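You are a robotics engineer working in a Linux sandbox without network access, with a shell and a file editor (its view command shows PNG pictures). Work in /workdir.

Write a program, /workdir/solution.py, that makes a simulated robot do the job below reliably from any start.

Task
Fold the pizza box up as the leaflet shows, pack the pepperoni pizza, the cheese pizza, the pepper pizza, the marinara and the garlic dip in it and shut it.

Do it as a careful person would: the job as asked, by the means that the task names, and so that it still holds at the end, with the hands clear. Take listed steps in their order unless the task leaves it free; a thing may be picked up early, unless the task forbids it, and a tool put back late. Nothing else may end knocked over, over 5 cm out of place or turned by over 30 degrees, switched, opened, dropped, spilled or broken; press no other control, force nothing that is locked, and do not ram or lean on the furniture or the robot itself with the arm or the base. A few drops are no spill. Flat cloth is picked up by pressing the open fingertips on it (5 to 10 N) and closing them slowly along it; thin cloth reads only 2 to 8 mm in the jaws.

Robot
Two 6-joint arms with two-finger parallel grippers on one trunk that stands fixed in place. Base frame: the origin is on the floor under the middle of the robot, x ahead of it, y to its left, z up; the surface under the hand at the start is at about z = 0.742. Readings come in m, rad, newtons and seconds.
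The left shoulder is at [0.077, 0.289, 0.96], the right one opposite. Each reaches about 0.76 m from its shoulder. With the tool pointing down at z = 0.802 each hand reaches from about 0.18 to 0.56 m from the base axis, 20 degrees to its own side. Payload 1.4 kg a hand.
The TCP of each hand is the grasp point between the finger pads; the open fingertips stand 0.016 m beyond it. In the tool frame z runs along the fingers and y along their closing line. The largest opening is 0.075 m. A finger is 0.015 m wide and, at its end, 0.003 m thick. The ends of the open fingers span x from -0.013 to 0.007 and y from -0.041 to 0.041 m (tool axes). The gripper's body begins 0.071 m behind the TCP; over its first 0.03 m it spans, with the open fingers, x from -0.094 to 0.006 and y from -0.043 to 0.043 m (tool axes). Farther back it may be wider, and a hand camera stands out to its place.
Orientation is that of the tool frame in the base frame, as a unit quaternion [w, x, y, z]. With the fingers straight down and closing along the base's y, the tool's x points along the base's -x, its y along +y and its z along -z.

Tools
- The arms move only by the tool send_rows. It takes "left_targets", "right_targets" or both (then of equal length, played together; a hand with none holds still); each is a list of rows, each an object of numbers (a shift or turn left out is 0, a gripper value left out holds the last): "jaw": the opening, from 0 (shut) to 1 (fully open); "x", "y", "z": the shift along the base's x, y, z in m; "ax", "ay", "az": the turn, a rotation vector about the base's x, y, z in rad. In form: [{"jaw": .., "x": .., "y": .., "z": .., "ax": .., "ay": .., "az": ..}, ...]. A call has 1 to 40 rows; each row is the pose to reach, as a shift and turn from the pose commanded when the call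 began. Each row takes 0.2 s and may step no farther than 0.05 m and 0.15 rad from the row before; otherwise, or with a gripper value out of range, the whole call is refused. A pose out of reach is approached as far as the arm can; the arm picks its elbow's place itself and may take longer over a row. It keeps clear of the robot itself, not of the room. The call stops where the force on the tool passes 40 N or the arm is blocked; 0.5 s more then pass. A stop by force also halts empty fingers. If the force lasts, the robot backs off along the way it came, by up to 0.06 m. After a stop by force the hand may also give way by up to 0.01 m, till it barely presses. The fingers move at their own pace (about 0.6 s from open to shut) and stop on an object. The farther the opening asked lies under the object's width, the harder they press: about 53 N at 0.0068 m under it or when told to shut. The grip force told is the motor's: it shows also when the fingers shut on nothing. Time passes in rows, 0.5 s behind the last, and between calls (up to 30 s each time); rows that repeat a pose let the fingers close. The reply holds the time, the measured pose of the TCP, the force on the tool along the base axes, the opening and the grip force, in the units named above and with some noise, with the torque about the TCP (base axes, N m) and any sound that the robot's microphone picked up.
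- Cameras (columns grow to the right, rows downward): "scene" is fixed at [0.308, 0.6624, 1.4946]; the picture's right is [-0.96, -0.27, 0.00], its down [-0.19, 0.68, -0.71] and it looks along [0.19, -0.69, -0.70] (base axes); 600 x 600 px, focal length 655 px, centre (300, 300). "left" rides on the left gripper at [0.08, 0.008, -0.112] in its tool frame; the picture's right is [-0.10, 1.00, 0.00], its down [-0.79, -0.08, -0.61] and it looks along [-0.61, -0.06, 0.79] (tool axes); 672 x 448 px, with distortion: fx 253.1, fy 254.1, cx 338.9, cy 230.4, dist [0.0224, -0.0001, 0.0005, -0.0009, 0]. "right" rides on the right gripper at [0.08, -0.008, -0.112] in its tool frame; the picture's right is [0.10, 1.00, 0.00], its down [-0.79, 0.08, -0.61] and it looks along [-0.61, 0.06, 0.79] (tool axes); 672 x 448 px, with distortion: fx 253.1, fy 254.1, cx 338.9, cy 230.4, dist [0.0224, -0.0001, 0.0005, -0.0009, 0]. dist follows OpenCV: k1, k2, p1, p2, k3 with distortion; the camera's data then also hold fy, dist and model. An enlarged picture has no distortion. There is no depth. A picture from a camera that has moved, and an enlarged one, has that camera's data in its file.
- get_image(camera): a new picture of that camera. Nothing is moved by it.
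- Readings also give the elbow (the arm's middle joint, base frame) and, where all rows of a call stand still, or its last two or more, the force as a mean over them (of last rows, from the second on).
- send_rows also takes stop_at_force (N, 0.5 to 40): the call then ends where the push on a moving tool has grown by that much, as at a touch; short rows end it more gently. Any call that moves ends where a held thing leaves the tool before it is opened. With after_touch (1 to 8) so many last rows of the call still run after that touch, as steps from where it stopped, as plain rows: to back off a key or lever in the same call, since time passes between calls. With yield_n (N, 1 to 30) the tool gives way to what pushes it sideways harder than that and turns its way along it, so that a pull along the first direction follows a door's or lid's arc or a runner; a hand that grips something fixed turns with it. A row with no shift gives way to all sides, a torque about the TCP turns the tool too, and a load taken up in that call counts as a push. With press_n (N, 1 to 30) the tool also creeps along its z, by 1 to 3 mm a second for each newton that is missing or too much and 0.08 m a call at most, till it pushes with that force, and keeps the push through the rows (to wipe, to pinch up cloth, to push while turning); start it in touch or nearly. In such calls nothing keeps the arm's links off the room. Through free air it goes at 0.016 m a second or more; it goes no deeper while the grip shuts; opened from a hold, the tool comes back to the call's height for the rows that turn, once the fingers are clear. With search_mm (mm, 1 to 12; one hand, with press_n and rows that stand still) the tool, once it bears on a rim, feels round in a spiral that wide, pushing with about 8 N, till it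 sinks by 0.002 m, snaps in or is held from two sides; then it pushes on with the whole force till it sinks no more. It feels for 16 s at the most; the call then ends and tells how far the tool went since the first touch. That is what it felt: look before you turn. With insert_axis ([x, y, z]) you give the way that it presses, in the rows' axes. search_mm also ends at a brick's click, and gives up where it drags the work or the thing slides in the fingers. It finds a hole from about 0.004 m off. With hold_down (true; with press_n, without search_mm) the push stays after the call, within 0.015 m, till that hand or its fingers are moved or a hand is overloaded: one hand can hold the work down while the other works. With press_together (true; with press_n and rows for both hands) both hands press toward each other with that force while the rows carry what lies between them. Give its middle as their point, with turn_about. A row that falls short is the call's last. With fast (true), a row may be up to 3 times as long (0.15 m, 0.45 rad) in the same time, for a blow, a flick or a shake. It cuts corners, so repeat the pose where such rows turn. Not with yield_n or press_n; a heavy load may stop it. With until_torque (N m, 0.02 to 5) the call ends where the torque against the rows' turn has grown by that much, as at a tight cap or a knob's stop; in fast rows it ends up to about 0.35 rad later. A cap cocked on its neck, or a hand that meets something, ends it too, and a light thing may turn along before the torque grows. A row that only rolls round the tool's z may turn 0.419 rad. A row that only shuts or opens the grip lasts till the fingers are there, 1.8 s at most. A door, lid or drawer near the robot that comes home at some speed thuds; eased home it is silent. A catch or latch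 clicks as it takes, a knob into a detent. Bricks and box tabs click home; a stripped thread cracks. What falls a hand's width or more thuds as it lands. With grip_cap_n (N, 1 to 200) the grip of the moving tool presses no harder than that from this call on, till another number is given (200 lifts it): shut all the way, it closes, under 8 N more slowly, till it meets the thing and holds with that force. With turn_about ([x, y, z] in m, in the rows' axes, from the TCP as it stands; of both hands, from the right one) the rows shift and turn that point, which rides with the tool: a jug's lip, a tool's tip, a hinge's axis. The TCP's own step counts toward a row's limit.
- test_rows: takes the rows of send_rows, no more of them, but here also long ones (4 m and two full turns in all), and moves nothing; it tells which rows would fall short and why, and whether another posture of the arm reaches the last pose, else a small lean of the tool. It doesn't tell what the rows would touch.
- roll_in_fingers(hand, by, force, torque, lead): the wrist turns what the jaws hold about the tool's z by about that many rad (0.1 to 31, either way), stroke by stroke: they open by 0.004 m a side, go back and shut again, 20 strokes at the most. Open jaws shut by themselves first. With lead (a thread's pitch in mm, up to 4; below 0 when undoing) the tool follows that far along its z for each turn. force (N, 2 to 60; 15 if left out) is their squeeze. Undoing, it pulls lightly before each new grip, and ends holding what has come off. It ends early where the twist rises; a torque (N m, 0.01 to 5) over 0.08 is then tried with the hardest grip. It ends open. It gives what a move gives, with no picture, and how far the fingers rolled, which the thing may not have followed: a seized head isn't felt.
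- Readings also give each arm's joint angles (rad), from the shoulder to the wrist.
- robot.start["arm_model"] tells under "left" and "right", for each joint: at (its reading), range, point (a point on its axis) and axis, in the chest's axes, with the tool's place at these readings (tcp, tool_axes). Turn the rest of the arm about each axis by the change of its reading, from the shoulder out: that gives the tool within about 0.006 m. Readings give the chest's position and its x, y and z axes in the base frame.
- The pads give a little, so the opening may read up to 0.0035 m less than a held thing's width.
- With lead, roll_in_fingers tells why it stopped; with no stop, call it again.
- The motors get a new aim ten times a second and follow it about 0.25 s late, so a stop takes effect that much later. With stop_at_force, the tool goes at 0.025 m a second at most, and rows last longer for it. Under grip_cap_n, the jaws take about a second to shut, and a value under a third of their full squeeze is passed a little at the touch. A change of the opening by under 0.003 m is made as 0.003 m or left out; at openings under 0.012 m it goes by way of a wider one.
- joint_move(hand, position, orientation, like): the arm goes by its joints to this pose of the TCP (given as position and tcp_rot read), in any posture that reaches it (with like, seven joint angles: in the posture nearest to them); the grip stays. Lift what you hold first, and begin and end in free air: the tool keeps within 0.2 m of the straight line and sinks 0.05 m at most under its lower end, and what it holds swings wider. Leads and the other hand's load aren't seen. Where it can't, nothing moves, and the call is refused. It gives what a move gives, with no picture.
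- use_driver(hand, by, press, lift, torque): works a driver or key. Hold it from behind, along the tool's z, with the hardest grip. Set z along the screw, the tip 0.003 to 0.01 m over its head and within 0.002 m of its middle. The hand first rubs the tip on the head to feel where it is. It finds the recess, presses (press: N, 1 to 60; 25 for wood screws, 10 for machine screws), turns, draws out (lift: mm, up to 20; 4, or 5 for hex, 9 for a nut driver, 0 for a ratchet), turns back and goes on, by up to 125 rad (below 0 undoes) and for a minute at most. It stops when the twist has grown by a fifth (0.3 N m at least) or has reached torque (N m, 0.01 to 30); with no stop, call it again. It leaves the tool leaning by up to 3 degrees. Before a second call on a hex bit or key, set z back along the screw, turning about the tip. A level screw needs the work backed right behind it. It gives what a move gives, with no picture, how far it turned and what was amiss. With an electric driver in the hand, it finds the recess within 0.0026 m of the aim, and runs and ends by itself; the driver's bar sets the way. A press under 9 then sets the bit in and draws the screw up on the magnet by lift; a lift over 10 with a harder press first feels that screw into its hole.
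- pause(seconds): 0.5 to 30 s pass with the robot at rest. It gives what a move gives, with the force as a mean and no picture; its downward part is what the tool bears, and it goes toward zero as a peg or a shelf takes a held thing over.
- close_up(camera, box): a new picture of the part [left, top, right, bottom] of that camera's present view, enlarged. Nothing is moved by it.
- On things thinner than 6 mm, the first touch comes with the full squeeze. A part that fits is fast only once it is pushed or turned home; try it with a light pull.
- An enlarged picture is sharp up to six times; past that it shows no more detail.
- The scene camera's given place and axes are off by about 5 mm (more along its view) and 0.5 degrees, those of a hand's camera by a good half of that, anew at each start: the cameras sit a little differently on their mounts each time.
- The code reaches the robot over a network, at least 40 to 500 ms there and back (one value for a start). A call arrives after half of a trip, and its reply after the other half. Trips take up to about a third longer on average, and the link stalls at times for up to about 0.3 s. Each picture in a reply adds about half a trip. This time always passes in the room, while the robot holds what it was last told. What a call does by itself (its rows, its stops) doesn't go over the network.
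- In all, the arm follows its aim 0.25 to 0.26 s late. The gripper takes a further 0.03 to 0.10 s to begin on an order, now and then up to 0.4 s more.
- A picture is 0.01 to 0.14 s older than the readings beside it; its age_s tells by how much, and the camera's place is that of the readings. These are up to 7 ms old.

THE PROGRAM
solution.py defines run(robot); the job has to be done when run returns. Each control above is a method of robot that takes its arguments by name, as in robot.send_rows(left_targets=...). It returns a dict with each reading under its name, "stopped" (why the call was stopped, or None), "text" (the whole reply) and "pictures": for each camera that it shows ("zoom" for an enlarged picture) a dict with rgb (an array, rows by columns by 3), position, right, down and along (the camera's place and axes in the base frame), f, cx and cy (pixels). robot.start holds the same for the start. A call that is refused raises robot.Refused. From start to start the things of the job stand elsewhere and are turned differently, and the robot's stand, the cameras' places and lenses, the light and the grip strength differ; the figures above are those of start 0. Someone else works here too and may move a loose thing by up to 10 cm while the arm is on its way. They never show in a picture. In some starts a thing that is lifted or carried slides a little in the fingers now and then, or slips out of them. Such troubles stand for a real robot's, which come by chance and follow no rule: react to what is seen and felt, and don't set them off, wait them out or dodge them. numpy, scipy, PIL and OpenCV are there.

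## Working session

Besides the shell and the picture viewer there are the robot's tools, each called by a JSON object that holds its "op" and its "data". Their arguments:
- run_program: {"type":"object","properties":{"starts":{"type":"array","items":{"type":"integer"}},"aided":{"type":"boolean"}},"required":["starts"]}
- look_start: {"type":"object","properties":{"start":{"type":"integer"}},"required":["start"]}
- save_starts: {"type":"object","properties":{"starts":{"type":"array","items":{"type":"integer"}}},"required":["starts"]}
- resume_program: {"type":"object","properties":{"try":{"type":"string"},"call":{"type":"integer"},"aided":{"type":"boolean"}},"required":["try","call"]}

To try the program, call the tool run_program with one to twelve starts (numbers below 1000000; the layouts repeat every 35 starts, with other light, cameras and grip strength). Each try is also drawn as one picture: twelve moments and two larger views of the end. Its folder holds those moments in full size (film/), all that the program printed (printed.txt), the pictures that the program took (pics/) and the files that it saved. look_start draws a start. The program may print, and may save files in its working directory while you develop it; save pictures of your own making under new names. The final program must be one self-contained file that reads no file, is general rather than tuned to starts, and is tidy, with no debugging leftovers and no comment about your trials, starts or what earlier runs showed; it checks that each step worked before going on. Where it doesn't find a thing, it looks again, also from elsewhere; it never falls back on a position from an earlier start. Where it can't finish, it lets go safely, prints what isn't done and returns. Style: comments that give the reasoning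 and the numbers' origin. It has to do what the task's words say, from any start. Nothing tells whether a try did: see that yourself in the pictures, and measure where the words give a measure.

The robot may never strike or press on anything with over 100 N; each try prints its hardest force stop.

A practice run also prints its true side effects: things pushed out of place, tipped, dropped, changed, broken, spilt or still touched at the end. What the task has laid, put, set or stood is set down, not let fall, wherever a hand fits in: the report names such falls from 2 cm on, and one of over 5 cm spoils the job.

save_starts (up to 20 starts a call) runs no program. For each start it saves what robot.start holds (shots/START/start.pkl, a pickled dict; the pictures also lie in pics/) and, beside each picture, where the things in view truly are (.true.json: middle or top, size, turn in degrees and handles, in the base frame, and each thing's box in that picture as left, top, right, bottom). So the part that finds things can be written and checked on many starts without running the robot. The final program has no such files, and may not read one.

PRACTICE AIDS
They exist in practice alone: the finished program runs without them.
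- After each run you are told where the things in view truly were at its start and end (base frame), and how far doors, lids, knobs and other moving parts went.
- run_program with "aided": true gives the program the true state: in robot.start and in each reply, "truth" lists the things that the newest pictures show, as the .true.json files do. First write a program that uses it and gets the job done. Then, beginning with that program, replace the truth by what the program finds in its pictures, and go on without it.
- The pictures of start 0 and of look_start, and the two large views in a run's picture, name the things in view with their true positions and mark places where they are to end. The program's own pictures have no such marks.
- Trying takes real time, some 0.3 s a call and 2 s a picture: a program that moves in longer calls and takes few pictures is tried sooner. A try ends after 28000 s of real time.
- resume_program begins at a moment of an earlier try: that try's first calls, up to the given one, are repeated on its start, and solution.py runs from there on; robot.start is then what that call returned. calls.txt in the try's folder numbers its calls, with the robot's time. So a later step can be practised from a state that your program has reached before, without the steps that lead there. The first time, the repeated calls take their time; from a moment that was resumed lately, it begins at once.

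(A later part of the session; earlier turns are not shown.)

```bash
cd /workdir && cat src/08_motion.py
```

```text
# ---------------------------------------------------------------------------------------------
# Moving. The joints are springs with friction, so the command has to lead the wanted path by
# the friction's dead band, and a push is made by leading it farther still.
# ---------------------------------------------------------------------------------------------

OPEN = 75.0
DOWN = np.diag([-1.0, 1.0, -1.0])    # fingers down, closing along y, camera toward the robot
DEAD_BAND = np.radians([0.26, 0.62, 0.56, 0.37, 0.3, 0.41])    # lag of each joint in free moves
STIFFNESS = np.array([80.0, 80, 80, 10, 10, 10])               # N m per rad
LONGEST_LEAD = np.radians(21)    # a joint that lags by 30 degrees counts as blocked
OTHER = {"left": "right", "right": "left"}
# Spots of the blank where one hand may pin it to the table while the other one works.
ON_BASE = mirrored([(-25, 35), (5, 30), (20, 35), (30, 35), (28, 18)])
ANYWHERE = mirrored([(-150, 70), (-105, 75), (0, 30), (105, 70), (170, 105), (235, 105)])

# One pose on a path: the tool's true pose, the opening, the fingertips' push (N) and twist (N m),
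# whether the jaws squeeze what holds them that far apart, the crease angles that differ by then,
# and the corners of what is carried, in the tool frame.
NO_PUSH = np.zeros(6)
Step = namedtuple("Step", "tool gap push squeeze folds load", defaults=[NO_PUSH, False, {}, np.zeros((0, 3))])


def fingers_at(frame, point, rotation=np.eye(3), gap=0.0, push=(0, 0, 0), **more):
    """The step that has the middle of the fingertips at a point of a frame, turned from straight down."""
    return Step(frame @ pose(point, rotation @ DOWN) @ pose(-TIP), gap, np.r_[frame[:3, :3] @ push, 0, 0, 0], **more)


def leaning(bearing, lean):
    """The turn that swings the fingertips from straight down toward a bearing."""
    return rz(bearing) @ ry(-lean) @ rz(-bearing)


def drawn_back(step, distance):
    return step._replace(tool=step.tool @ pose((0, 0, -distance)), push=NO_PUSH)


def raised(step, height):
    return step._replace(tool=pose((0, 0, height)) @ step.tool, push=NO_PUSH)


def bearing_on(step, point, force):
    """The step with a push and twist that amount to this force at a point of what is held."""
    return step._replace(push=np.r_[force, np.cross(point - apply(step.tool, TIP), force) / 1000])


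def blend(first, last, share):
    return last._replace(tool=between(first.tool, last.tool, share), gap=first.gap + share * (last.gap - first.gap),
                         push=first.push + share * (last.push - first.push))


def rows_between(first, last, speed):
    """A step for each row of 0.2 s; a radian counts as 200 mm and a newton as 2 mm."""
    way = max(np.linalg.norm(last.tool[:3, 3] - first.tool[:3, 3]), abs(last.gap - first.gap) / 2,
              200 * np.linalg.norm(rotvec(last.tool[:3, :3] @ first.tool[:3, :3].T)),
              2 * np.linalg.norm(last.push - first.push))
    count = max(1, int(np.ceil(way / min(0.2 * speed, 28) - 1e-6)))
    return [blend(first, last, (row + 1) / count) for row in range(count)]


def lead_for(chain, joints, push):
    """By how much the joints have to be commanded ahead to push so."""
    tool, points, axes = chain.forward(joints)
    lead = (np.cross(axes, apply(tool, TIP) - points) @ push[:3] / 1000 + axes @ push[3:]) / STIFFNESS
    return lead / max(1, np.abs(lead).max() / LONGEST_LEAD)


class Trouble(Exception):
    """A step of the job didn't work."""


class NoWay(Trouble):
    """No path has been found, so nothing has been touched."""


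class Arm:
    """Turns paths of the true tool into the rows of one hand."""

    def __init__(self, hand, belief):
        self.hand, self.belief, self.chain = hand, belief, belief.chains[hand]
        self.step = Step(belief.tool(hand), belief.gap(hand))
        self.squeeze_to = 0.0    # the opening that is ordered for the rest of the present squeeze
        self.take_over()

    def take_over(self):
        """Go on from where the arm is."""
        self.command = read_pose(self.belief.reading, self.hand)
        self.joints = self.belief.joints(self.hand)
        self.heading = np.zeros(6)    # from -1 to 1: the way that each joint last went
        self.step = self.step._replace(tool=self.belief.tool(self.hand), push=NO_PUSH)

    def aimed(self):
        """The present step, with the tool where the newest calibration puts it."""
        return self.step._replace(tool=self.belief.tool_at(self.hand, self.joints), folds={})

    def advance(self, step):
        """The pose to command for the next step."""
        joints = self.belief.joints_for(self.hand, step.tool)
        self.heading = np.clip(self.heading + (joints - self.joints) / np.radians(0.15), -1, 1)
        self.joints, self.step = joints, step
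        lead = self.heading * DEAD_BAND + lead_for(self.chain, joints, step.push)
        return self.chain.forward(self.chain.within(joints + lead))[0]

    def error(self):
        """From the joints to where they should be."""
        return self.joints - self.belief.joints(self.hand)

    def amend(self, share):
        """The robot doesn't tell its command, and changes it where a row falls short: infer it from the error."""
        self.command = self.chain.forward(self.chain.solve(self.command) - share * self.error())[0]

    def lag(self):
        """From the fingertips to where they should be."""
        return apply(self.step.tool, TIP) - apply(self.belief.tool(self.hand), TIP)

    def push_for(self, shift):
        """The push that bends the arm by this much at the fingertips."""
        tool, points, axes = self.chain.forward(self.joints)
        levers = np.cross(axes, apply(tool, TIP) - points)
        return np.linalg.solve(levers.T / STIFFNESS @ levers / 1000 + 0.5 * np.eye(3), shift)

    def rows(self, steps):
        """The rows for these steps, and the commands from before the first to after the last."""
        origin, rows, commands = self.command, [], [self.command]
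        for step in steps:
            target = self.advance(step)
            size = max(np.linalg.norm(target[:3, 3] - self.command[:3, 3]) / 49,    # a row's limits
                       np.linalg.norm(rotvec(target[:3, :3] @ self.command[:3, :3].T)) / 0.148)
            self.command = between(self.command, target, 1 / max(size, 1))
            self.squeeze_to *= step.squeeze
            values = np.r_[(self.command[:3, 3] - origin[:3, 3]) / 1000, rotvec(self.command[:3, :3] @ origin[:3, :3].T),
                           np.clip((self.squeeze_to if step.squeeze else step.gap) / OPEN, 0, 1)]
            rows.append(dict(zip(("x", "y", "z", "ax", "ay", "az", "jaw"), values.tolist())))
            commands.append(self.command)
        return rows, commands


class Planner:
    """Rates the paths of one hand by the room that they leave."""

    # The robot refuses to bring a hand nearer to its trunk than this.
    TRUNK = staticmethod(distance_to([(np.eye(4), block((-200, -450, 0), (168, 450, 868)))]
                                     + [(pose((60, y, 0)), block((-85, -85, 0), (85, 85, 1020))) for y in (300, -300)]))

    def __init__(self, cell, hand, touching=(), other_joints=(None,)):
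        self.belief, self.hand, self.chain = cell.belief, hand, cell.belief.chains[hand]
        self.other = distance_to([part for joints in other_joints for part in self.belief.arm_solids(OTHER[hand], joints)])
        self.clutter = distance_to(cell.clutter(any(name in FOOD for name in touching)))
        self.things = cell.tall_things() + [(place, solid(FOOD[name].corners)) for name, place in cell.food.items() if name not in touching]
        self.things += [(self.belief.box, block((-200, -200, 0), (300, 200, 215)))] * cell.lost    # its lid may stand anywhere
        self.apart = np.array([name not in touching for name in PANELS])
        self.boxes, self.postures = {}, {}

    def joints(self, step):
        key = step.tool.tobytes()
        if key not in self.postures:
            self.postures[key] = self.belief.joints_for(self.hand, step.tool)
        return self.postures[key]

    def card(self, folds):
        """The distance to the panels and other things that are not to be touched, and the points of the panels' edges."""
        key = tuple((name, np.asarray(value).tobytes()) for name, value in folds.items())
        if key not in self.boxes:
            solids = itertools.compress(zip(self.belief.panels(folds).values(), PANEL_SOLIDS), self.apart)
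            self.boxes[key] = distance_to([*solids, *self.things]), self.belief.edges(folds)[self.apart[EDGE_PANEL]]
        return self.boxes[key]

    def cost(self, step, wanted=5.0):
        """0 where there is room on all sides; it grows with the square of what is lacking."""
        joints = self.joints(step)
        local = hand_points(step.gap)
        points = apply(step.tool, local)
        _, _, elbow, wrist, motor, _ = self.chain.forward(joints)[1]
        links = np.r_[np.linspace(elbow, wrist, 6), [motor]]
        robot = min(self.TRUNK(points), self.TRUNK(links) - 45, self.other(points) - 15, self.other(links) - 60)
        if np.linalg.norm(step.push) > 8:    # the robot goes by the commanded pose
            commanded = self.chain.forward(joints + lead_for(self.chain, joints, step.push))[0]
            robot = min(robot, max(self.TRUNK(apply(commanded, local)), 0.5))
        to_panels, edges = self.card(step.folds)
        card = min(to_panels(np.r_[points, apply(step.tool, step.load)]), to_panels(links) - 38, distance_to(hand_solids(step.tool, step.gap))(edges))
        table = points[local[:, 2] < -10, 2].min() - self.belief["box"][2]
        shortfalls = (wanted - card, wanted - table, (15 - robot) / 5, 3 * (2 - robot), (wanted - self.clutter(points)) / 4)
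        return np.sum(np.maximum(shortfalls, 0) ** 2)

    def rating(self, dislike, make, wanted, gather):
        """Ever sharper lower bounds of a path's cost: the joints' room comes first, as it is quickly told."""
        steps, room, worst = sum(make(), []), np.inf, 0
        for step in (steps[0], *steps[:0:-1]):
            room = min(room, self.chain.room(self.joints(step)))
            cost = dislike + max(8 - room, 0) ** 2 / 4 if room > 1.5 else np.inf
            yield cost
        for step in steps:
            worst = gather((worst, self.cost(step, wanted)))
            yield cost + worst

    def best(self, options, wanted=5.0, gather=max, limit=np.inf):
        """Of (dislike, function that makes a path's parts), the least sum of dislike and cost, and that function."""
        queue = sorted((dislike, number, make, self.rating(dislike, make, wanted, gather))
                       for number, (dislike, make) in enumerate(options))
        while queue and queue[0][0] < limit:
            bound, number, make, rating = heapq.heappop(queue)
            higher = next((cost for cost in rating if cost > bound), None)
            if higher is None:
                return bound, make
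            heapq.heappush(queue, (higher, number, make, rating))
        return np.inf, None


def nearer_hand(point):
    return "left" if point[1] > -40 else "right"


def just(*parts):
    """The function that makes a path of these parts."""
    return lambda: parts


class Cell:
    """The robot with what it knows of the table."""

    TABLE_GUESS = 742.0    # from the task; the true height is found by the cameras
    TOO_TIGHT = 100.0      # the cost of a path that cuts 5 mm into the card

    def __init__(self, robot):
        self.robot = robot
        self.belief = Belief(robot.start, {hand: Chain(robot.start, hand) for hand in HANDS})
        self.belief.state[self.belief.part["box"][:3]] = 380, 0, self.TABLE_GUESS    # the middle of the arms' reach
        self.arms = {hand: Arm(hand, self.belief) for hand in HANDS}
        self.scene = View("scene", robot.start["pictures"]["scene"])
        self.clicks, self.last_moved, self.lost = 0, None, False
        self.lane = None    # a pose of the blank, along which a strip of table is clear
        self.farthest = None    # the greatest x of a middle and the greatest y of an edge at which food has been seen
        self.loose, self.packed = {}, {}    # where food last lay outside the box, and where it lies in the box's frame

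    def clutter(self, among_food):
        """Beside the lane lie other things, none taller than the box's walls."""
        sides = ((165, -5 if among_food else 30), (-655, 50))
        return [(self.lane, block((-300, y, -50), (500, y + 500, height))) for y, height in sides]

    def tall_things(self):
        """The leaflet may stand right behind the food, leaning back, and other things to the left of it."""
        if self.farthest is None:
            return []
        corner = pose((*self.farthest, self.belief["box"][2]))
        return [(corner @ pose((55, 0, 0), ry(20)), block((0, -150, -20), (300, 400, 350))),
                *((corner, block((-600, left, -20), (100, 500, height))) for left, height in ((33, 38), (123, 75)))]

    @property
    def food(self):
        return {**self.loose, **{name: self.belief.box @ place for name, place in self.packed.items()}}

    def put_food(self, name, place):
        inside = inverse(self.belief.box) @ place
        if np.all(np.abs(inside[:3, 3]) < (HALF_X, HALF_Y, 30)):
            self.packed[name] = inside
        else:
            self.loose[name] = place
            self.packed.pop(name, None)
            far = np.array([place[0, 3], apply(place, FOOD[name].corners)[:, 1].max()])
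            self.farthest = far if self.farthest is None else np.maximum(self.farthest, far - 4)

    def call(self, control, **arguments):
        reply = self.belief.reading = getattr(self.robot, control)(**arguments)
        self.clicks += " ".join(re.findall(r"heard:.*", reply["text"])).count("click")
        return reply

    def move(self, hand, steps, speed=120, rest=0, **options):
        """Take a hand through a list of steps at about this speed (mm/s), then rest so many rows."""
        arm, fine, self.last_moved = self.arms[hand], [], hand
        for first, last in zip([arm.aimed(), *steps], steps):
            fine += rows_between(first, last, speed)
        fine += fine[-1:] * rest
        if min(arm.chain.room(self.belief.joints_for(hand, step.tool)) for step in fine) < -3:
            raise Trouble(f"a path is out of the {hand} arm's reach")
        while fine:
            rows, commands = arm.rows(fine[:40])
            reply = self.call("send_rows", **{hand + "_targets": rows}, **options)
            done = len(rows)
            barred = re.search(r"row (\d+): the arm would meet.*?short by ([\d.]+) m", reply["text"])
            if reply["stopped"]:
                arm.take_over()
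                row = re.search(r"row (\d+)", reply["stopped"])
                # Card that turns between the jaws lets them close, which the robot takes for a loss.
                if not (row and "left the tool" in reply["stopped"]):
                    raise Trouble(reply["stopped"])
                done = max(1, int(row[1]))
            elif barred:    # the robot keeps clear of itself, and ends the call there
                done = int(barred[1])
                way = np.linalg.norm((commands[done] - commands[done - 1])[:3, 3])
                arm.command = between(commands[done], commands[done - 1], min(1000 * float(barred[2]) / max(way, 1), 1))
            elif f"row {done}:" in reply["text"]:
                arm.amend(1)
            fine = fine[done:]

    def settle(self, hand, steps, speed=60):
        """Go to each of these steps in free air as exactly as the joints' friction allows."""
        arm = self.arms[hand]
        for step in steps:
            self.move(hand, [step], speed, rest=1)
            for _ in range(4):
                askew = rotvec(step.tool[:3, :3] @ self.belief.tool(hand)[:3, :3].T)
                if np.linalg.norm(arm.lag()) < 2.5 and np.linalg.norm(askew) < np.radians(0.7):
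                    break
                arm.amend(0.6)
                self.move(hand, [step], rest=1)

    def work(self, hand, steps, stride=6, most=12, **options):
        """Go through steps against an unknown resistance, adding the push that the lag calls for."""
        arm, extra = self.arms[hand], np.zeros(6)
        for first, last in zip([arm.aimed(), *steps], steps):
            count = int(np.ceil(np.linalg.norm(last.tool[:3, 3] - first.tool[:3, 3]) / stride + 0.1))
            for row in range(count):
                step = blend(first, last, (row + 1) / count)
                for _ in range(3):
                    self.move(hand, [step._replace(push=step.push + extra)], speed=50, **options)
                    extra[:3] += 0.7 * arm.push_for(arm.lag())
                    extra *= most / max(np.linalg.norm(extra), most)
                    if np.linalg.norm(arm.lag()) < 4:
                        break
            show(self,hand,f'work {arm.step.push[:3]}')    # DEV

    def go(self, hand, goal):
        """Take a hand through free air, along its joints, leaning the arm back as far as is needed."""
        arm, belief = self.arms[hand], self.belief
        first, last = (arm.chain.within(joints, 0.03, 27) for joints in (arm.joints, belief.joints_for(hand, goal.tool)))

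        def way(lift, spread):
            swerve = np.radians([-spread, -lift, 0, 0, 0, 0])
            corners = [first, first + swerve * (0, 1, 1, 1, 1, 1), (first + last) / 2 + swerve,
                       last + swerve * (0, 1, 1, 1, 1, 1), last]
            path = [joints for a, b in zip(corners, corners[1:])
                    for joints in np.linspace(a, b, 1 + int(np.ceil(np.linalg.norm((b - a) * (2, 2, 2, 1, 1, 1)) / 0.1)))[1:]]
            return [[goal._replace(tool=belief.tool_at(hand, joints), folds={}) for joints in [first, *path]]]

        options = [(0.1 * (lift + spread), partial(way, lift, spread)) for lift in (0, 6, 12, 20, 30, 42) for spread in (0, 20)]
        _, make = Planner(self, hand).best(options, wanted=15, gather=sum)
        if make is None:
            raise Trouble(f"the {hand} arm finds no way")
        self.move(hand, make()[0][-4:0:-3][::-1] + [goal], rest=1)
        arm.amend(1 if np.abs(arm.error()).max() > np.radians(1) else 0.3)

    def parking(self, hand):
        side = 1 if hand == "left" else -1
        return fingers_at(np.eye(4), (330, side * 380, self.TABLE_GUESS + 170), ry(-15), gap=40)

    def lift_off(self, hand):
        step = self.arms[hand].aimed()
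        self.move(hand, [raised(step, 0), raised(step, 65)], speed=70)

    def park(self, hand):
        step, goal = self.arms[hand].aimed(), self.parking(hand)
        if step.push.any():    # it holds the box for the other hand, which came last and goes first
            self.park(OTHER[hand])
            self.lift_off(hand)
        if np.linalg.norm(step.tool[:3, 3] - goal.tool[:3, 3]) > 40:
            self.go(hand, goal)

    def let_go(self):
        """After trouble, hands that are down at the work ease off, open up, back away and rise over the walls, the holding one last."""
        for hand in sorted(HANDS, key=lambda hand: hand != self.last_moved):
            step = Step(self.belief.tool(hand), min(self.belief.gap(hand) + 25 * self.arms[hand].step.squeeze, OPEN))
            back, table = drawn_back(step, 60), self.belief["box"][2]
            if apply(step.tool, TIP)[2] < table + 120:
                with contextlib.suppress(Trouble):
                    self.move(hand, [step, back], speed=50)
                    self.move(hand, [raised(back, max(table + 80 - apply(back.tool, TIP)[2], 0))], speed=50)

    def hold_path(self, spot, bearing, lean, heading, work):
        """Shut fingers pin this spot of the box to the table, while the other hand takes the steps of its work."""
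        step = fingers_at(self.belief.box, spot, rz(bearing) @ ry(-lean) @ rz(heading), push=(0, 0, -20))
        height = apply(self.belief.box, spot)[2] + CARD / 2 - apply(step.tool, hand_points(0))[:, 2].min()
        step = step._replace(tool=raised(step, height).tool)
        return [raised(step, 65)], [raised(step, 0), step], [step._replace(folds=other.folds) for other in work]

    def choose_hold(self, hand, spots, parts, limit):
        """The cost and the best way to pin the box down, clear of the other hand's path."""
        belief, work = self.belief, [step for part in parts for step in part[::-4]]
        frames = panel_poses(belief.angles)
        level = [name for name, frame in frames.items()
                 if np.abs(apply(frame, [(x, y, 0) for x, y in PANELS[name][3]])[:, 2]).max() < 6]
        spots = [apply(frames[name], (*spot, 0)) for spot in spots for name in level if outside(name, np.array(spot)) < 0]
        options = [(lean / 20, partial(self.hold_path, spot, bearing, lean, heading, work)) for spot, bearing, lean, heading
                   in itertools.product(spots, range(-150, 151, 30), (15, 30, 45, 58), range(-180, 180, 45))]
        planner = Planner(self, hand, level, [belief.joints_for(OTHER[hand], step.tool) for step in work])
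        return planner.best(options, 10, limit=limit)

    def choose(self, options, touching=(), hands=HANDS, held=(), limit=TOO_TIGHT):
        """The cost, hand and path that are best, the other hand being parked or holding the box down.

        The options are in one list for both hands or in a list for each.
        """
        best = np.inf, None, None, None
        for hand in hands:
            parked = self.belief.joints_for(OTHER[hand], self.parking(OTHER[hand]).tool)
            cost, make = Planner(self, hand, touching, [parked]).best(options[hand] if hand in options else options, limit=limit)
            more, hold = self.choose_hold(OTHER[hand], held, make(), limit - cost) if held and make else (0, None)
            if cost + more < limit:
                limit, best = cost + more, (cost + more, hand, make, hold)
        return best

    def reach_for(self, options, touching=(), hands=HANDS, held=()):
        """Go to the start of the best path and look. Gives the hand and the function that makes the path."""
        unmoved = False
        for _ in range(4):
            cost, hand, make, hold = self.choose(options, touching, hands, held)
            if make is None:
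                raise NoWay("no arm can get there")
            note('chose',hand,f'{cost:.1f}',make.func.__name__,brief(make.args[1:]),hold and hold.args[0])    # DEV
            place, other = self.belief["box"][:2], OTHER[hand]
            self.park(hand if hold else other)
            there = not hold or self.arrive(other, hold()[0][0], place, unmoved)
            if hold and there:
                self.move(other, hold()[1], speed=50)
            if there and self.arrive(hand, make()[0][0], place, unmoved):
                return hand, make
            self.belief.box_may_slide(8)
            self.inspect(hand)
            unmoved = np.linalg.norm(self.belief["box"][:2] - place) < 8
        raise Trouble("the box doesn't stay in its place")

    def arrive(self, hand, step, place, lenient):
        """Go to a step near the box, and tell whether the box is still in its place.

        The arm's errors change with its posture, so a box that hasn't moved can seem a centimetre off.
        """
        self.go(hand, step)
        self.belief.box_may_slide(2)
        if not self.belief.see_box(self.picture(hand), 0.6):
            return lenient
        return np.linalg.norm(self.belief["box"][:2] - place) < (16 if lenient else 8)

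    def check_pinch(self, hand):
        if not 1 < self.belief.gap(hand) < 9:
            raise Trouble(f"the {hand} hand has missed the card")

    def wait(self, seconds):
        while seconds > 0:
            self.call("pause", seconds=float(np.clip(seconds, 0.5, 30)))
            seconds -= 30

    def picture(self, camera):
        return View(camera, self.robot.get_image(camera=camera)["pictures"][camera])

    def close_up(self, point, radius):
        """The scene camera's enlarged picture of a ball round a point."""
        scene = self.scene
        local = apply(inverse(scene.stated), point)
        half = min(scene.focal[0] * radius / local[2], scene.size[0] / 2)
        middle = np.clip(scene.project(local), half, scene.size - half)
        box = [int(value) for value in (*(middle - half), *(middle + half))]
        return View("scene", self.robot.close_up(camera="scene", box=box)["pictures"]["zoom"])

    def view_of(self, hand, point, distance, heading):
        """A hand camera's picture of a point, from as steeply above as the arm allows."""
        # The point is to show in the half of the picture that the gripper leaves free.
        camera, sight, options = (80, 0, -112), ry(-24)[:, 2], []
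        distances = (distance, distance + 50, distance + 100) if self.lost else (distance,)
        for twist, bearing, lean, distance in itertools.product(range(-90, 91, 30), range(-180, 180, 45), (5, 18, 32, 48), distances):
            rotation = leaning(bearing, lean) @ rz(twist) @ DOWN
            step = Step(pose(point - rotation @ (distance * sight + camera), rotation), OPEN)
            slant = np.degrees(np.arccos(-rotation[2] @ sight))
            if slant < 58:
                options.append((slant / 9.5 + abs(twist - heading) / 20, just([step])))
        _, make = Planner(self, hand).best(options, wanted=20, limit=300)
        if make is None:
            raise Trouble(f"the {hand} hand finds no place to look from")
        self.go(hand, make()[0][0])
        return self.picture(hand)

    def inspect(self, hand, views=1):
        """Look at the box from one place after another, till so many views have shown it and all its creases are known.

        From one place alone, a flap can look the same at two angles.
        """
        belief = self.belief
        for _ in range(2):
            seen = 0
            for heading in (90, 0, -60, 40):
                self.park(OTHER[hand])
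                points = belief.edges({})
                if seen and belief.vague():
                    points = np.r_[points[carried_edges(*belief.vague())], [belief["box"][:3]]]
                with contextlib.suppress(Trouble):
                    view = self.view_of(hand, (points.min(0) + points.max(0)) / 2, 290, heading)
                    seen += belief.see_box(view) or not seen and find_box(belief, view)
                self.lost = not seen
                if seen >= views and not belief.vague():
                    break
                hand = nearer_hand(belief["box"])
            if seen:
                return
            self.park(hand)
            self.lost = not find_box(belief, self.picture("scene"))
        raise Trouble("the box isn't to be found")

    def tip(self, hand, finger=0):
        """Where a fingertip is in the box's frame."""
        tip = TIP + (0, finger * self.belief.gap(hand) / 2, 0)
        return apply(inverse(self.belief.box) @ self.belief.tool(hand), tip)
```

```bash
cd /workdir && sed -n 24,52p runs/103_start175/calls.txt | cut -c1-420; echo; for d in runs/10[0-3]_start* runs/09[3-9]_start*; do grep -h -o "passed its limit at [0-9]* N" $d/printed.txt $d/log.txt 2>/dev/null | sort -u | sed "s|^|$d |"; done | awk '{print $1,$(NF-1)}' | sort -k2 -n | tail -30
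```

```text
24 92.8 s send_rows
25 92.8 s get_image
26 94.9 s pause
27 101.2 s send_rows
28 105.6 s send_rows
29 105.6 s get_image
30 107.0 s send_rows
31 108.0 s send_rows
32 109.0 s send_rows
33 110.0 s send_rows
34 110.9 s send_rows
35 112.9 s send_rows
36 114.4 s send_rows
37 115.0 s send_rows
38 117.0 s send_rows
39 118.0 s send_rows
40 122.4 s send_rows
41 122.5 s get_image
42 126.8 s send_rows
43 126.8 s get_image
44 130.1 s send_rows
45 130.2 s get_image
46 131.6 s send_rows
47 133.4 s send_rows
48 134.7 s send_rows
49 137.5 s send_rows
50 168.1 s pause
51 169.9 s send_rows
52 171.8 s send_rows

runs/093_start105 40
runs/093_start108 40
runs/093_start109 40
runs/094_start105 40
runs/094_start111 40
runs/094_start121 40
runs/097_start123 40
runs/097_start140 40
runs/097_start142 40
runs/097_start144 40
runs/097_start145 40
runs/100_start23 40
runs/100_start30 40
runs/102_start32 40
runs/103_start153 40
runs/103_start157 40
runs/103_start176 40
runs/102_start160 41
runs/097_start144 44
runs/093_start109 47
runs/103_start175 75
```

```bash
cd /workdir && grep -h -o "TROUBLE.*passed its limit at [0-9]* N" runs/0[7-9]*_start*/log.txt runs/1*_start*/log.txt 2>/dev/null | sed 's/stopped in row.*limit at//' | sort | uniq -c | sort -k1 -n | tail -50; cat exp_gentle.py; cat src/14_main.py
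```

```text
      1 TROUBLE fold the left back ear in  40 N
      1 TROUBLE fold the left side up  75 N
      1 TROUBLE fold the lid's front flap  42 N
      1 TROUBLE fold the right back ear in  40 N
      1 TROUBLE fold the right side up  43 N
      1 TROUBLE fold the right side up  44 N
      1 TROUBLE fold the right side up  47 N
      2 TROUBLE fold the lid's front flap  40 N
      2 TROUBLE fold the right side up  40 N
      2 TROUBLE roll the front wall over and lock it  40 N
      8 TROUBLE fold the left side up  40 N
@guarded
def run(robot):
    cell=begin(robot);survey(cell)
    for s in HANDS:
        try: fold_flap(cell,s,FARTHEST,1)
        except Trouble as t: note('TROUBLE',t);cell.let_go()
        note('JOB',s,cell.belief[s])
# ---------------------------------------------------------------------------------------------
# The job. Every step ends with a look at the box, and is repeated till that shows it done.
# ---------------------------------------------------------------------------------------------

def clear_lane(cell):
    """The clear strip runs beside the row of pizzas. A blank that lies askew in it is turned about its middle."""
    row = np.median([yaw_of(place) + 90 for name, place in cell.food.items() if FOOD[name] is not DIP])
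    askew = np.clip(cell.belief["box"][5] - row, -20, 20)
    return cell.belief.box @ about((72, 0, 0), np.radians([0, 0, np.clip(askew, -4, 4) - askew]))


def survey(cell):
    """Find the blank, and by it the errors of both arms and all cameras."""
    belief = cell.belief
    find_box(belief, cell.scene)
    for hand in HANDS:
        belief.see_fingertips(View(hand, cell.robot.start["pictures"][hand]))
    for hand, s in zip(HANDS, (1, -1)):
        cell.lane = belief.box
        cell.inspect(hand)
        for point, heading in (((-40, s * 80, 0), s * 30), ((90, s * 70, 0), -s * 30), ((60, -s * 70, 0), -s * 60)):
            with contextlib.suppress(Trouble):    # the far side may be out of this hand's reach
                view = cell.view_of(hand, apply(belief.box, point), 200, heading)
                belief.see_fingertips(view)
                belief.see_box(view)
    cell.lane = belief.box
    for name in FOOD:
        if name not in cell.food:
            look_for(cell, name)
    cell.lane = clear_lane(cell)


def lift_lid(cell, attempt):
    if cell.belief["back"] + cell.belief["lid"] < 19:
        tip_box(cell, "back", 60, 340, SETTING)
    raise_lid(cell)


# A step is done when its measure is good; after a second attempt, fair will do.
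Job = namedtuple("Job", "text action measure good fair")


def jobs(cell):
    belief = cell.belief

    def angle(*names):
        return lambda: sum(belief[name] for name in names)

    # The ears must pass under the rolled front wall, and the lid's side flaps inside the walls.
    for side in HANDS:
        yield Job(f"fold the {side} side up", partial(fold_flap, cell, side, FARTHEST), angle(side), 82, 76)
    for ear in ("left front ear", "right front ear"):
        yield Job(f"fold the {ear} in", partial(fold_ear, cell, ear, 138), angle(ear), 70, 62)
    for ear in ("right back ear", "left back ear"):
        yield Job(f"fold the {ear} in", partial(fold_ear, cell, ear, 152), angle(ear), 86, 84)
    yield Job("roll the front wall over and lock it", partial(fold_front, cell), lambda: bool(belief.locked), True, True)
    for side in HANDS:
        yield Job(f"fold the lid's {side} flap", partial(fold_flap, cell, side + " flap", FARTHEST), angle(side + " flap"), 86, 82)
    # The lip is left springy: its pressure on the inner wall is what keeps the lid shut.
    yield Job("fold the lid's front flap", partial(fold_flap, cell, "lip", 112), angle("lip"), 58, 50)
    yield Job("raise the back wall and the lid", partial(lift_lid, cell), angle("back", "lid"), 37, 33)
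    for name in WAYS_IN:
        yield Job(f"pack the {name}", partial(pack, cell, name), partial(room_round, cell, name), -2, -10)
    yield Job("shut the lid", partial(shut_lid, cell), angle("back", "lid"), 176.5, 176)


def insist(cell, job):
    for attempt in range(5):
        try:
            job.action(attempt)
        except (Trouble, cell.robot.Refused) as trouble:
            print(f"Trouble when trying to {job.text}: {trouble}")
            note('TROUBLE',job.text,trouble)    # DEV
            cell.let_go()
            cell.belief.box_may_slide(12)
            cell.inspect(cell.last_moved, 2)
        note(f'JOB {job.text} #{attempt} -> {job.measure():.0f}')    # DEV
        if job.measure() >= (job.fair if attempt else job.good):
            return
    raise Trouble("five attempts have failed")


def run(robot):
    cell = Cell(robot)
    left_to_do = list(jobs(cell))
    try:
        survey(cell)
        while left_to_do:
            insist(cell, left_to_do[0])
            del left_to_do[0]
    except (Trouble, robot.Refused) as trouble:
        print(f"Stopped: {trouble}. Not done: {'; '.join(job.text for job in left_to_do)}.")
        cell.let_go()
    for hand in HANDS:
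        with contextlib.suppress(Trouble, robot.Refused):
            cell.park(hand)
```

View /workdir/runs/103_start175/film/02_113s.png

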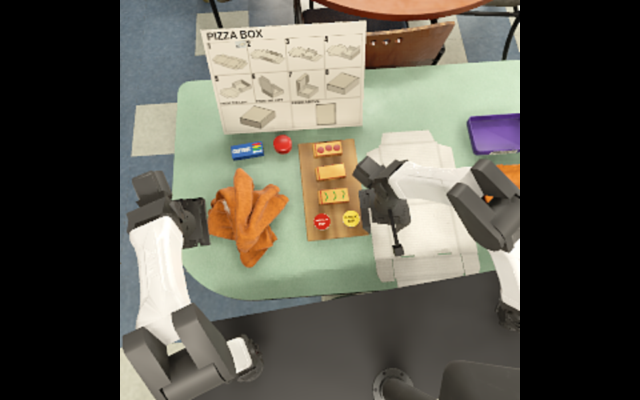

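```bash
cd /workdir && cat runs/103_start175/printed.txt | cut -c1-300 | head -20; ls runs/103_start175 | grep -v '^fit_' | head -40; echo; echo prises: $(cat runs/09[3-9]_start*/log.txt runs/10*_start*/log.txt 2>/dev/null | grep -c prise_path); cat src/13_pack.py
```

```text
Trouble when trying to fold the left side up: stopped in row 1 (right hand): the force on the tool passed its limit at 75 N (the readings are from after the stop); the commanded pose is now the measured one
Trouble when trying to pack the pepper pizza: the pepper pizza isn't in the right hand
calls.txt
film
film.png
food_021.jpg
food_021_left.pkl
food_023.jpg
food_023_left.pkl
food_025.jpg
food_025_left.pkl
food_654.jpg
food_654_left.pkl
food_658.jpg
food_658_right.pkl
food_673.jpg
food_673_left.pkl
food_677.jpg
food_677_right.pkl
food_683.jpg
food_683_left.pkl
food_687.jpg
food_687_right.pkl
food_701.jpg
food_701_right.pkl
food_705.jpg
food_705_left.pkl
food_719.jpg
food_719_left.pkl
food_731.jpg
food_731_right.pkl
food_735.jpg
food_735_left.pkl
food_742.jpg
food_742_left.pkl
food_746.jpg
food_746_left.pkl
food_749.jpg
food_749_left.pkl
food_765.jpg
food_765_right.pkl
food_769.jpg

prises: 529


# ---------------------------------------------------------------------------------------------
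# Packing. The pizzas lie side by side against the back ears and the dips in front of them, which
# leaves a few millimetres along the walls for the lid's flaps.
# ---------------------------------------------------------------------------------------------

# Soft food dents from 7 N on. The jaws close slowly only when told to shut all the way under a
# cap, and they go in steps of 3 mm, which pass the cap by up to 3 N on a pizza.
PIZZA_GRIP, DIP_GRIP = 2.5, 4.0
CARRIED = 78.0     # the foot of a thing clears the walls at this height, even if it has slid in the fingers
# The way of each thing's foot into its place. It comes down where there is room and is then
# moved up to its neighbour, so that the arm's errors of 2 or 3 mm don't add up.
WAYS_IN = {"pepper pizza": [(14, -42, 6), (31, -54, 4)],
           "cheese pizza": [(14, 5, 6), (31, -7, 4)],
           "pepperoni pizza": [(14, 51, 6), (31, 49, 4)],
           **{name: [(x, y, z) for x, z in ((-41, 66), (-34, 56), (-34, 28), (-46, 26), (-46, 6), (-35, 4))]
              for name, y in (("marinara", -40), ("garlic dip", 40))}}


def food_hold(slant):
    """The tool's pose on a thing: the middle of the pads' lowest part over its middle, the tips 3 mm above its foot."""
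    tool = pose((0, 0, 0), ry(-slant) @ DOWN) @ pose((4, 0, -6))
    return pose((0, 0, 3 - apply(tool, FINGER_POINTS)[:, 2].min())) @ tool


def breadth(name):
    return np.ptp(FOOD[name].corners[:, 1])


def put_path(belief, name, hold):
    """From over the box into a thing's place, and away."""
    way = WAYS_IN[name]
    steps = [Step(belief.box @ pose(point) @ hold, breadth(name) - 4, squeeze=True)
             for point in [(*way[0][:2], CARRIED), *way, (*way[-1][:2], -1)]]
    free = Step(steps[-1].tool, breadth(name) + 5)
    return steps[:1], steps[1:], [free, raised(free, CARRIED)]


def bring_path(belief, name, hold, held, over):
    """Lift a thing, turn it beside the box, and take it across the left wall in front of the ears and the lid."""
    lifted = raised(held, over.tool[2, 3] - held.tool[2, 3])
    first, last = (apply(inverse(belief.box) @ step.tool, TIP)[1] for step in (held, over))
    beside = over._replace(tool=pose((min(first, HALF_Y + 65) - last) * belief.box[:3, 1]) @ over.tool)
    steps = [lifted, *rows_between(lifted, beside, 140), *rows_between(beside, over, 140)]
    return [step._replace(load=apply(inverse(hold), FOOD[name].corners)) for step in steps]


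def pack_path(cell, name, twist, slant, askew, aside):
    """Take a thing into the box. Where the hand comes askew or aside, to miss a neighbour, the jaws set that right.

    In the box the fingers are meant to nudge the neighbours, so those steps are rated with narrower jaws.
    """
    hold = food_hold(slant)
    held = Step(cell.food[name] @ pose((0, 0, 0), rz(twist + askew)) @ hold, breadth(name) - 4, squeeze=True)
    around = Step(held.tool @ pose((0, aside, 0)), breadth(name) + (8 if name in cell.packed else 20 + abs(askew) / 3))
    over, down, leave = put_path(cell.belief, name, hold)
    return ([raised(around, 60), raised(around, 26)], [around, held], bring_path(cell.belief, name, hold, held, over[0]),
            [step._replace(gap=20) for step in down + leave])


def pack_options(cell, name):
    ways = [(twist, 0, 0) for twist in range(0, 360, 20)]
    if FOOD[name] is not DIP:
        ways = itertools.product((0, 180), (0, -12, 12), [0] if name in cell.packed else (0, -6, 6))
    return [(abs(askew) / 2 + abs(aside) + abs(slant - 15) / 8, partial(pack_path, cell, name, twist, slant, askew, aside))
            for (twist, askew, aside), slant in itertools.product(ways, (-8, 0, 8, 15, 25, 35))]


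def rake_path(cell, name, twist, distance, rotation):
    """The flat of the shut fingers comes down on one side of a thing and moves it this far."""
    frame, corners = cell.food[name] @ pose((0, 0, 0), rz(twist)), FOOD[name].corners @ rz(twist)
    behind, drawn = (fingers_at(frame, (corners[:, 0].max() + 16 - way, 0, 6) - 3 * rotation[:, 0], rotation) for way in (0, distance))
    leave = [raised(blend(behind, drawn, 1 - 20 / distance), 8), raised(drawn, 60)]
    load = apply(inverse(drawn.tool) @ frame, 0.8 * corners + (16 - distance, 0, 0))    # it may brush along a neighbour
    return [raised(behind, 60), raised(behind, 24)], [behind, drawn._replace(load=load)], leave


def reach_for_food(cell, name, options):
    """Go to just over a thing and look, till it is seen to lie where the hand went.

    Glare or the box may hide it from there; then it will do that a look from elsewhere has shown it unmoved.
    """
    def lies_at(place):
        return np.abs(apply(cell.food[name], FOOD[name].corners) - apply(place, FOOD[name].corners)).max() < 10

    unmoved = False
    for _ in range(5):
        place = cell.food[name]
        cost, hand, make, _ = cell.choose(options, (name, "base"))
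        if make is None:
            raise NoWay(f"no arm can get at the {name}")
        note('chose',hand,f'{cost:.1f}',make.func.__name__,brief(make.args[2:]),None)    # DEV
        cell.park(OTHER[hand])
        cell.go(hand, make()[0][0])
        cell.settle(hand, make()[0][1:])
        seen = name in note_food(cell, cell.picture(hand), place[:3, 3])
        if lies_at(place) if seen else unmoved:
            return hand, make
        cell.lift_off(hand)
        if not seen:
            look_for(cell, name)
        unmoved = lies_at(place)
    raise Trouble(f"the {name} doesn't stay in its place")


def holds(cell, hand, name):
    return -12 < cell.belief.gap(hand) - breadth(name) < 5


def grip_food(cell, hand, name, step):
    """Close on a thing and then keep that opening: jaws that are left told to shut tighten now and then, and dent it."""
    arm = cell.arms[hand]
    arm.squeeze_to = 0
    cell.move(hand, [step], rest=10, grip_cap_n=DIP_GRIP if FOOD[name] is DIP else PIZZA_GRIP)
    show(cell,hand,'held')    # DEV
    if not holds(cell, hand, name):
        raise Trouble(f"the {name} isn't in the {hand} hand")
    arm.squeeze_to = cell.belief.gap(hand) - 0.5


def check_held(cell, hand, name):
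    if cell.belief.reading[hand + "_finger_force"] < 0.6:    # it has come loose or is gone
        grip_food(cell, hand, name, cell.arms[hand].aimed())


def aim_at_box(cell, hand, name, hold):
    """From over the box, see where it stands, and follow it if it has been moved."""
    belief = cell.belief
    for _ in range(4):
        check_held(cell, hand, name)
        view, before = cell.picture(hand), belief["box"][:2]
        belief.box_may_slide(3)
        seen = belief.see_box(view, 0.6) or find_box(belief, view) or find_box(belief, cell.picture("scene"))
        if seen and np.linalg.norm(belief["box"][:2] - before) < 8:
            return
        cell.move(hand, [raised(put_path(belief, name, hold)[0][0], 0 if seen else 50)])
    raise Trouble("the box isn't to be found")


def rake(cell, name, moves, leans):
    """Make the best of these moves (dislike, twist, distance) with the best of these leans (bearing, lean)."""
    options = [(dislike + lean / 8, partial(rake_path, cell, name, twist, distance, leaning(bearing, lean) @ rz(heading)))
               for (dislike, twist, distance), (bearing, lean), heading in itertools.product(moves, leans, (90, -90))]
    hand, make = reach_for_food(cell, name, options)
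    near, draw, leave = make()
    cell.settle(hand, near[1:])
    cell.move(hand, draw + leave, speed=40)
    cell.put_food(name, pose(draw[1].tool[:3, 3] - draw[0].tool[:3, 3]) @ cell.food[name])
    look_for(cell, name)


def draw_nearer(cell, name, farthest):
    """Bring a thing within this distance of an arm's foot. A leaning finger reaches 120 mm farther than the jaws."""
    distance = min(np.linalg.norm((cell.food[name][:3, 3] - arm.chain.points[0])[:2]) for arm in cell.arms.values())
    if distance > farthest:
        twists = (90, -90) if FOOD[name] is not DIP else range(0, 360, 30)
        rake(cell, name, [(0, twist, distance - farthest + 50) for twist in twists], [(0, lean) for lean in (22, 30, 38, 45)])


def push_apart(cell, name, least):
    """Where other food leaves a finger less room than this, push a pizza lengthways out of the row."""
    others = [(place, solid(FOOD[other].corners)) for other, place in cell.food.items() if other != name]

    def room(shift):
        return distance_to(others)(apply(cell.food[name], [(shift + x, y, 10) for x in (-10, 0, 10) for y in (-21, 21)]))

    if FOOD[name] is not DIP and name not in cell.packed and room(0) < least:
        moves = [(distance / 5 + 3 * max(20 - room((16 - distance) * cos(twist)), 0), twist, distance)
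                 for twist, distance in itertools.product((0, 180), (45, 60, 75, 90))]
        rake(cell, name, moves, list(itertools.product((0, 90, -90), (5, 20, 32, 45))))


def take(cell, hand, name, near, around, held):
    """Come down round a thing and grip it. Gives how far the fingers have ended from their aim."""
    arm = cell.arms[hand]
    cell.settle(hand, near[1:])
    cell.move(hand, [around], speed=50, rest=1)
    show(cell,hand,'around')    # DEV
    # Friction can hold a stretched arm over a centimetre high, so it is led on for as long as it follows.
    high = np.inf
    while 3 < -arm.lag()[2] < high - 1.5:
        high = -arm.lag()[2]
        arm.amend(0.6)
        cell.move(hand, [around], rest=1)
        show(cell,hand,'lower')    # DEV
    if -arm.lag()[2] > 8:
        raise Trouble(f"the {hand} hand has come down on something")
    grip_food(cell, hand, name, held)
    return -arm.lag()


def pack(cell, name, attempt):
    belief = cell.belief
    look_for(cell, name)
    with contextlib.suppress(NoWay):    # the jaws may manage without
        push_apart(cell, name, 14 if attempt else 8)
    with contextlib.suppress(NoWay):
        draw_nearer(cell, name, 550 if attempt < 2 else 510)
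    options = pack_options(cell, name)
    places = [in_lane(cell, x, yaw, left) for x in (370, 330, 410) for yaw, left in ((-20, 15), (0, 0), (-35, 25))]
    make_room(cell, places, partial(cell.choose, options, (name, "base")), 200)
    hand, make = reach_for_food(cell, name, options)
    near, (around, held), carry, _ = make()
    twist, hold = make.args[2], food_hold(make.args[3])
    try:
        miss = take(cell, hand, name, near, around, held) @ (held.tool @ inverse(hold))[:3, :3]
        hold = pose(miss * (1, 0, 1)) @ hold    # across, the jaws have centred it
        cell.move(hand, carry, speed=140, rest=2)
        aim_at_box(cell, hand, name, hold)
        over, down, leave = put_path(belief, name, hold)
        cell.settle(hand, over)
        check_held(cell, hand, name)
        cell.move(hand, down, speed=40, rest=2)
    except Trouble:
        now = cell.arms[hand].aimed()
        if now.squeeze and holds(cell, hand, name):    # take it back
            cell.move(hand, [raised(now, carry[0].tool[2, 3] - now.tool[2, 3]), carry[0], held], speed=80, rest=1)
        cell.move(hand, [cell.arms[hand].aimed()._replace(gap=max(around.gap, belief.gap(hand) + 4), squeeze=False)], rest=3)
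        raise
    show(cell,hand,'down')    # DEV
    cell.move(hand, leave[:1], rest=4)
    cell.move(hand, leave[1:], speed=50)
    cell.put_food(name, down[-1].tool @ inverse(hold) @ pose((0, 0, 0), rz(-twist)))
    belief.box_may_slide(4)
    look_for(cell, name)


def room_round(cell, name):
    """The least room between a thing and the walls, less what the lid's flaps take."""
    if name not in cell.packed:
        return -np.inf
    x, y, z = apply(cell.packed[name], FOOD[name].corners).T
    return min(x.min() + 64, HALF_X + 2 - x.max(), 83 - np.abs(y).max(), 32 - z.max())


def repack_dips(cell):
    """Move back the dips that have slid to where the lid's front flap comes down, and tell whether there were any."""
    dips = [name for name in WAYS_IN if FOOD[name] is DIP]
    for name in dips:
        look_for(cell, name)
    strays = [name for name in dips if room_round(cell, name) < 0.5]
    for name in strays:
        pack(cell, name, 0)
    return bool(strays)
```

```bash
cd /workdir && cat src/dev.py; cat exp_full.py; cat mk fin; ls runs/103_start175/mark_* | head -3; ls exp_*.py
```

```text
# ======================= development only =======================
import pickle as _pk, os as _os, time as _time
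np.set_printoptions(precision=1,suppress=True,linewidth=220)
_log=open('log.txt','w'); _S={'n':0,'calls':0,'truth':{},'cell':None}
def note(*a):
    _log.write(' '.join(f'{x:.2f}' if isinstance(x,(float,np.floating)) else str(x) for x in a)+'\n');_log.flush()
_N={'left side':'left','right side':'right','front wall':'front','wall top':'top','inner wall':'inner','back wall':'back','left lid wing':'left flap','right lid wing':'right flap','front flap':'lip','lid flap':'lip'}
def _sh(n): return {'left':'L','right':'R'}.get(n,''.join(w[0] for w in n.split()) if ' ' in n else n)
class Spy:
    def __init__(s,r): s._r=r; s.start=r.start; s.Refused=r.Refused; s._t(r.start)
    def _t(s,r):
        _S['truth']={_N.get(n:=x['name'].replace('pizza box ',''),n):x for x in r.get('truth',[])}
    def __getattr__(s,n):
        def f(**k):
            r=getattr(s._r,n)(**k);_S['calls']+=1;s._t(r)
            for l in r['text'].split('\n'):
                if any(w in l for w in('sound','click','heard','thud','left the','slip','reach','stopped')): note('  TEXT',l)
            return r
        return f
def truth(full=False):
    T=_S['truth'];b=T.get('pizza box')
    now={_sh(k):(f"{v['now']:.0f}" if abs(v['now'])>2.5 else '0') for k,v in sorted(T.items()) if 'now' in v}
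    if b: now['box']='(%.0f %.0f %.0f y%.0f t%.0f)'%(*np.array(b['centre'])*1000,b['yaw']+90,b['tilt'])
    old=_S.setdefault('told',{});out=' '.join(f'{k}={v}' for k,v in now.items() if old.get(k,'0')!=v or(full and v!='0'));old.update(now)
    return 'T '+out if out else ''
def est(b): return f"E {b['box'][[0,1,2,5]]} "+' '.join(f'{_sh(k)}={b[k]:.0f}'+'?'*(k in b.vague()) for k in sorted(CREASES) if abs(b[k])>2.5)
def show(cell,h,t='',finger=0):
    b=cell.belief;a=cell.arms[h];want=apply(inverse(b.box)@a.step.tool,TIP+(0,finger*a.step.gap/2,0));r=b.reading
    note(f"#{_S['calls']} {t} {h[0]} tip",cell.tip(h,finger),'err',cell.tip(h,finger)-want,'rot',np.degrees(rotvec(b.tool(h)[:3,:3]@a.step.tool[:3,:3].T))@b.box[:3,:3],'F',np.array(r[h+'_ft_force']),f"gap {b.gap(h):.1f}/{r[h+'_finger_force']:.1f}",truth())
def tell_fit(self,view):
    _S['q'].append(f'{self.share:.2f}'+','.join(map(_sh,self.doubted[:3])))
    im=view.rgb[...,::-1].copy();l=self.outline(view,np.arange(len(EDGE_POINT)),self.robot_solids(view.camera))
    for p,s in zip(l.pixels,self.support(view,l)): cv2.circle(im,(int(p[0]*8),int(p[1]*8)),7,(255,0,0) if s>.5 else (0,0,255),-1,cv2.LINE_AA,3)
    cv2.imwrite(f"fit_{_S['calls']:03}_{view.camera}.jpg",im)
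_see=Belief.see_box
def _see_box(self,view,*a):
    n=f"{_S['calls']:03}_{view.camera}";_S['q']=[]
    pre=(self.state.copy(),self.covariance.copy(),{k:v for k,v in self.reading.items() if k!='pictures'})
    _pk.dump((pre,{k:v for k,v in view.__dict__.items() if k!='tree'},_S['truth'],{k:v for k,v in _S['start'].items() if k!='pictures'}),open(f'look_{n}.pkl','wb'))
    ok=_see(self,view,*a)
    e,t=errs(self) if ok else "LOST",truth()
    if e or t or len(_S['q'])>1 or self.share<.85: note(f"  look {n} q={'/'.join(_S['q'])}",e,t)
    return ok
Belief.see_box=_see_box
def snap(cell,p=(0,0,20),r=130,cam='scene'):
    v=cell.close_up(apply(cell.belief.box,p),r) if cam=='scene' else cell.picture(cam)
    cv2.imwrite(f"snap_{_S['calls']:03}.jpg",v.rgb[...,::-1]);note('  snap',_S['calls'],truth())
def mark(cell,name):
    cell.belief.reading=cell.robot.pause(seconds=.5)
    d={k:v for k,v in cell.__dict__.items() if k not in('robot','belief','arms','scene')};d['_locked']=cell.belief.locked
    _pk.dump((_S['start'],cell.belief.state,cell.belief.covariance,{h:(a.command,a.joints,a.heading,tuple(a.step)) for h,a in cell.arms.items()},d,_S['calls']),open(f'mark_{name}.pkl','wb'))
    note('MARK',name,'call',_S['calls'],'t',cell.belief.reading['time'])
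def begin(robot,saved=None):
    robot=Spy(robot);_S['start']=now=robot.start
    if saved is None: return Cell(robot)
    robot.start,x,P,arms,d,_S['calls']=_pk.load(open(saved,'rb'));_S['start']=robot.start
    cell=Cell(robot);cell.__dict__.update(d);b=cell.belief;b.state,b.covariance,b.reading=x,P,now;b.locked=d.get('_locked',set())
    for h,a in cell.arms.items(): a.command,a.joints,a.heading,s=arms[h];a.step=Step(*s);a.step=a.step._replace(push=np.r_[a.step.push,0,0,0][:6])
    return cell
def zoomtip(cell,h,box=(270,140,410,233)):
    im=cell.robot.close_up(camera=h,box=list(box))['pictures']['zoom']['rgb'];cv2.imwrite(f"snap_{_S['calls']:03}.jpg",np.asarray(im)[...,::-1])
def brief(a):
    if isinstance(a,dict): return '{'+' '.join(f'{_sh(k)}:{brief(v)}' for k,v in a.items())+'}'
    if isinstance(a,(tuple,list)): return '('+' '.join(map(brief,a))+')'
    if isinstance(a,np.ndarray): return brief(list(a[:3,3] if len(a)==4 and a.ndim>1 else 100*a[:,2] if a.ndim>1 else a))
    return f'{a:.0f}' if isinstance(a,(float,np.floating)) else str(a)[:30]
def guarded(f):
    def run(robot):
        try: f(robot)
        except Exception:
            import traceback;note(traceback.format_exc()[-700:])
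    return run
def errs(b):
    T=_S['truth'];out=[f"{_sh(k)}={b[k]:.0f}{'?'*(k in b.vague())}"+(f"({T[k]['now']:.0f})" if k in T else '') for k in CREASES if k in b.vague() or k in T and abs(b[k]-T[k]['now'])>3.5]
    if 'pizza box' in T:
        t=T['pizza box'];d=b['box'][[0,1,2,5]]-[*np.array(t['centre'])*1000,t['yaw']+90]
        if np.abs(d-_S.get('d',0)).max()>2.5: out.append(f'dbox={d}');_S['d']=d
    elif not T: return est(b)
    return 'E '+' '.join(out) if out else ''
def play(robot,first=0,last=99,saved=None):
    cell=begin(robot,saved)
    if not saved: survey(cell);mark(cell,'0')
    for i,job in list(enumerate(jobs(cell)))[first:last]:
        insist(cell,job);mark(cell,str(i+1))
    return cell

F={'rough':0}
def tell_food(n,fits): F[n]=fits
def keep(cell,view):
    b=cell.belief
    pre=(b.state.copy(),b.covariance.copy(),{k:v for k,v in b.reading.items() if k!='pictures'})
    _pk.dump((pre,{k:v for k,v in view.__dict__.items() if k!='tree'},_S['truth'],{k:v for k,v in _S['start'].items() if k!='pictures'}),open(f"food_{_S['calls']:03}_{view.camera}.pkl",'wb'))
_nf=note_food
def note_food(cell,view,*a):
    keep(cell,view);r=_nf(cell,view,*a);T=_S['truth'];out=[];cv2.imwrite(f"food_{_S['calls']:03}.jpg",view.rgb[...,::-1])
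    for n in sorted(r):
        s=n[:7].strip()+'%.2f'%max(f[0] for f in F[n])
        if n in T:
            c=np.array(T[n]['centre'])*1000-(0,0,T[n]['size'][2]*500);d=cell.food[n][:3,3]-c
            if n in cell.packed and 'pizza box' in T:
                t=T['pizza box'];q=apply(inverse(pose(np.array(t['centre'])*1000,rz(t['yaw']+90))),c);d=cell.packed[n][:3,3]-q
                if np.abs(q-_S.get(n,0)).max()>2: s+=f"@{brief(q)}y{T[n]['yaw']-t['yaw']-90:.0f}";_S[n]=q
            if np.abs(d).max()>3.5: s+='d'+brief(d)
        out.append(s)
    note(f"  food {_S['calls']}{view.camera[0]}",*out);return r
@guarded
def run(robot):
    cell=play(robot)
    for h in HANDS: cell.park(h)
#!/bin/bash
# mk exp.py : builds a development solution.py
cd /workdir; cat src/[0-9]*.py src/dev.py ${1:-exp.py} > solution.py; python3 -c "import ast;ast.parse(open('solution.py').read())"
#!/bin/bash
# builds the final solution.py
cd /workdir; cat src/[0-9]*.py | grep -v '# DEV' > solution.py; python3 -c "exec(open('solution.py').read())"; wc solution.py
runs/103_start175/mark_0.pkl
runs/103_start175/mark_1.pkl
runs/103_start175/mark_10.pkl
exp_drop.py
exp_full.py
exp_gentle.py
exp_grip.py
exp_lid.py
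exp_tumble.py
```

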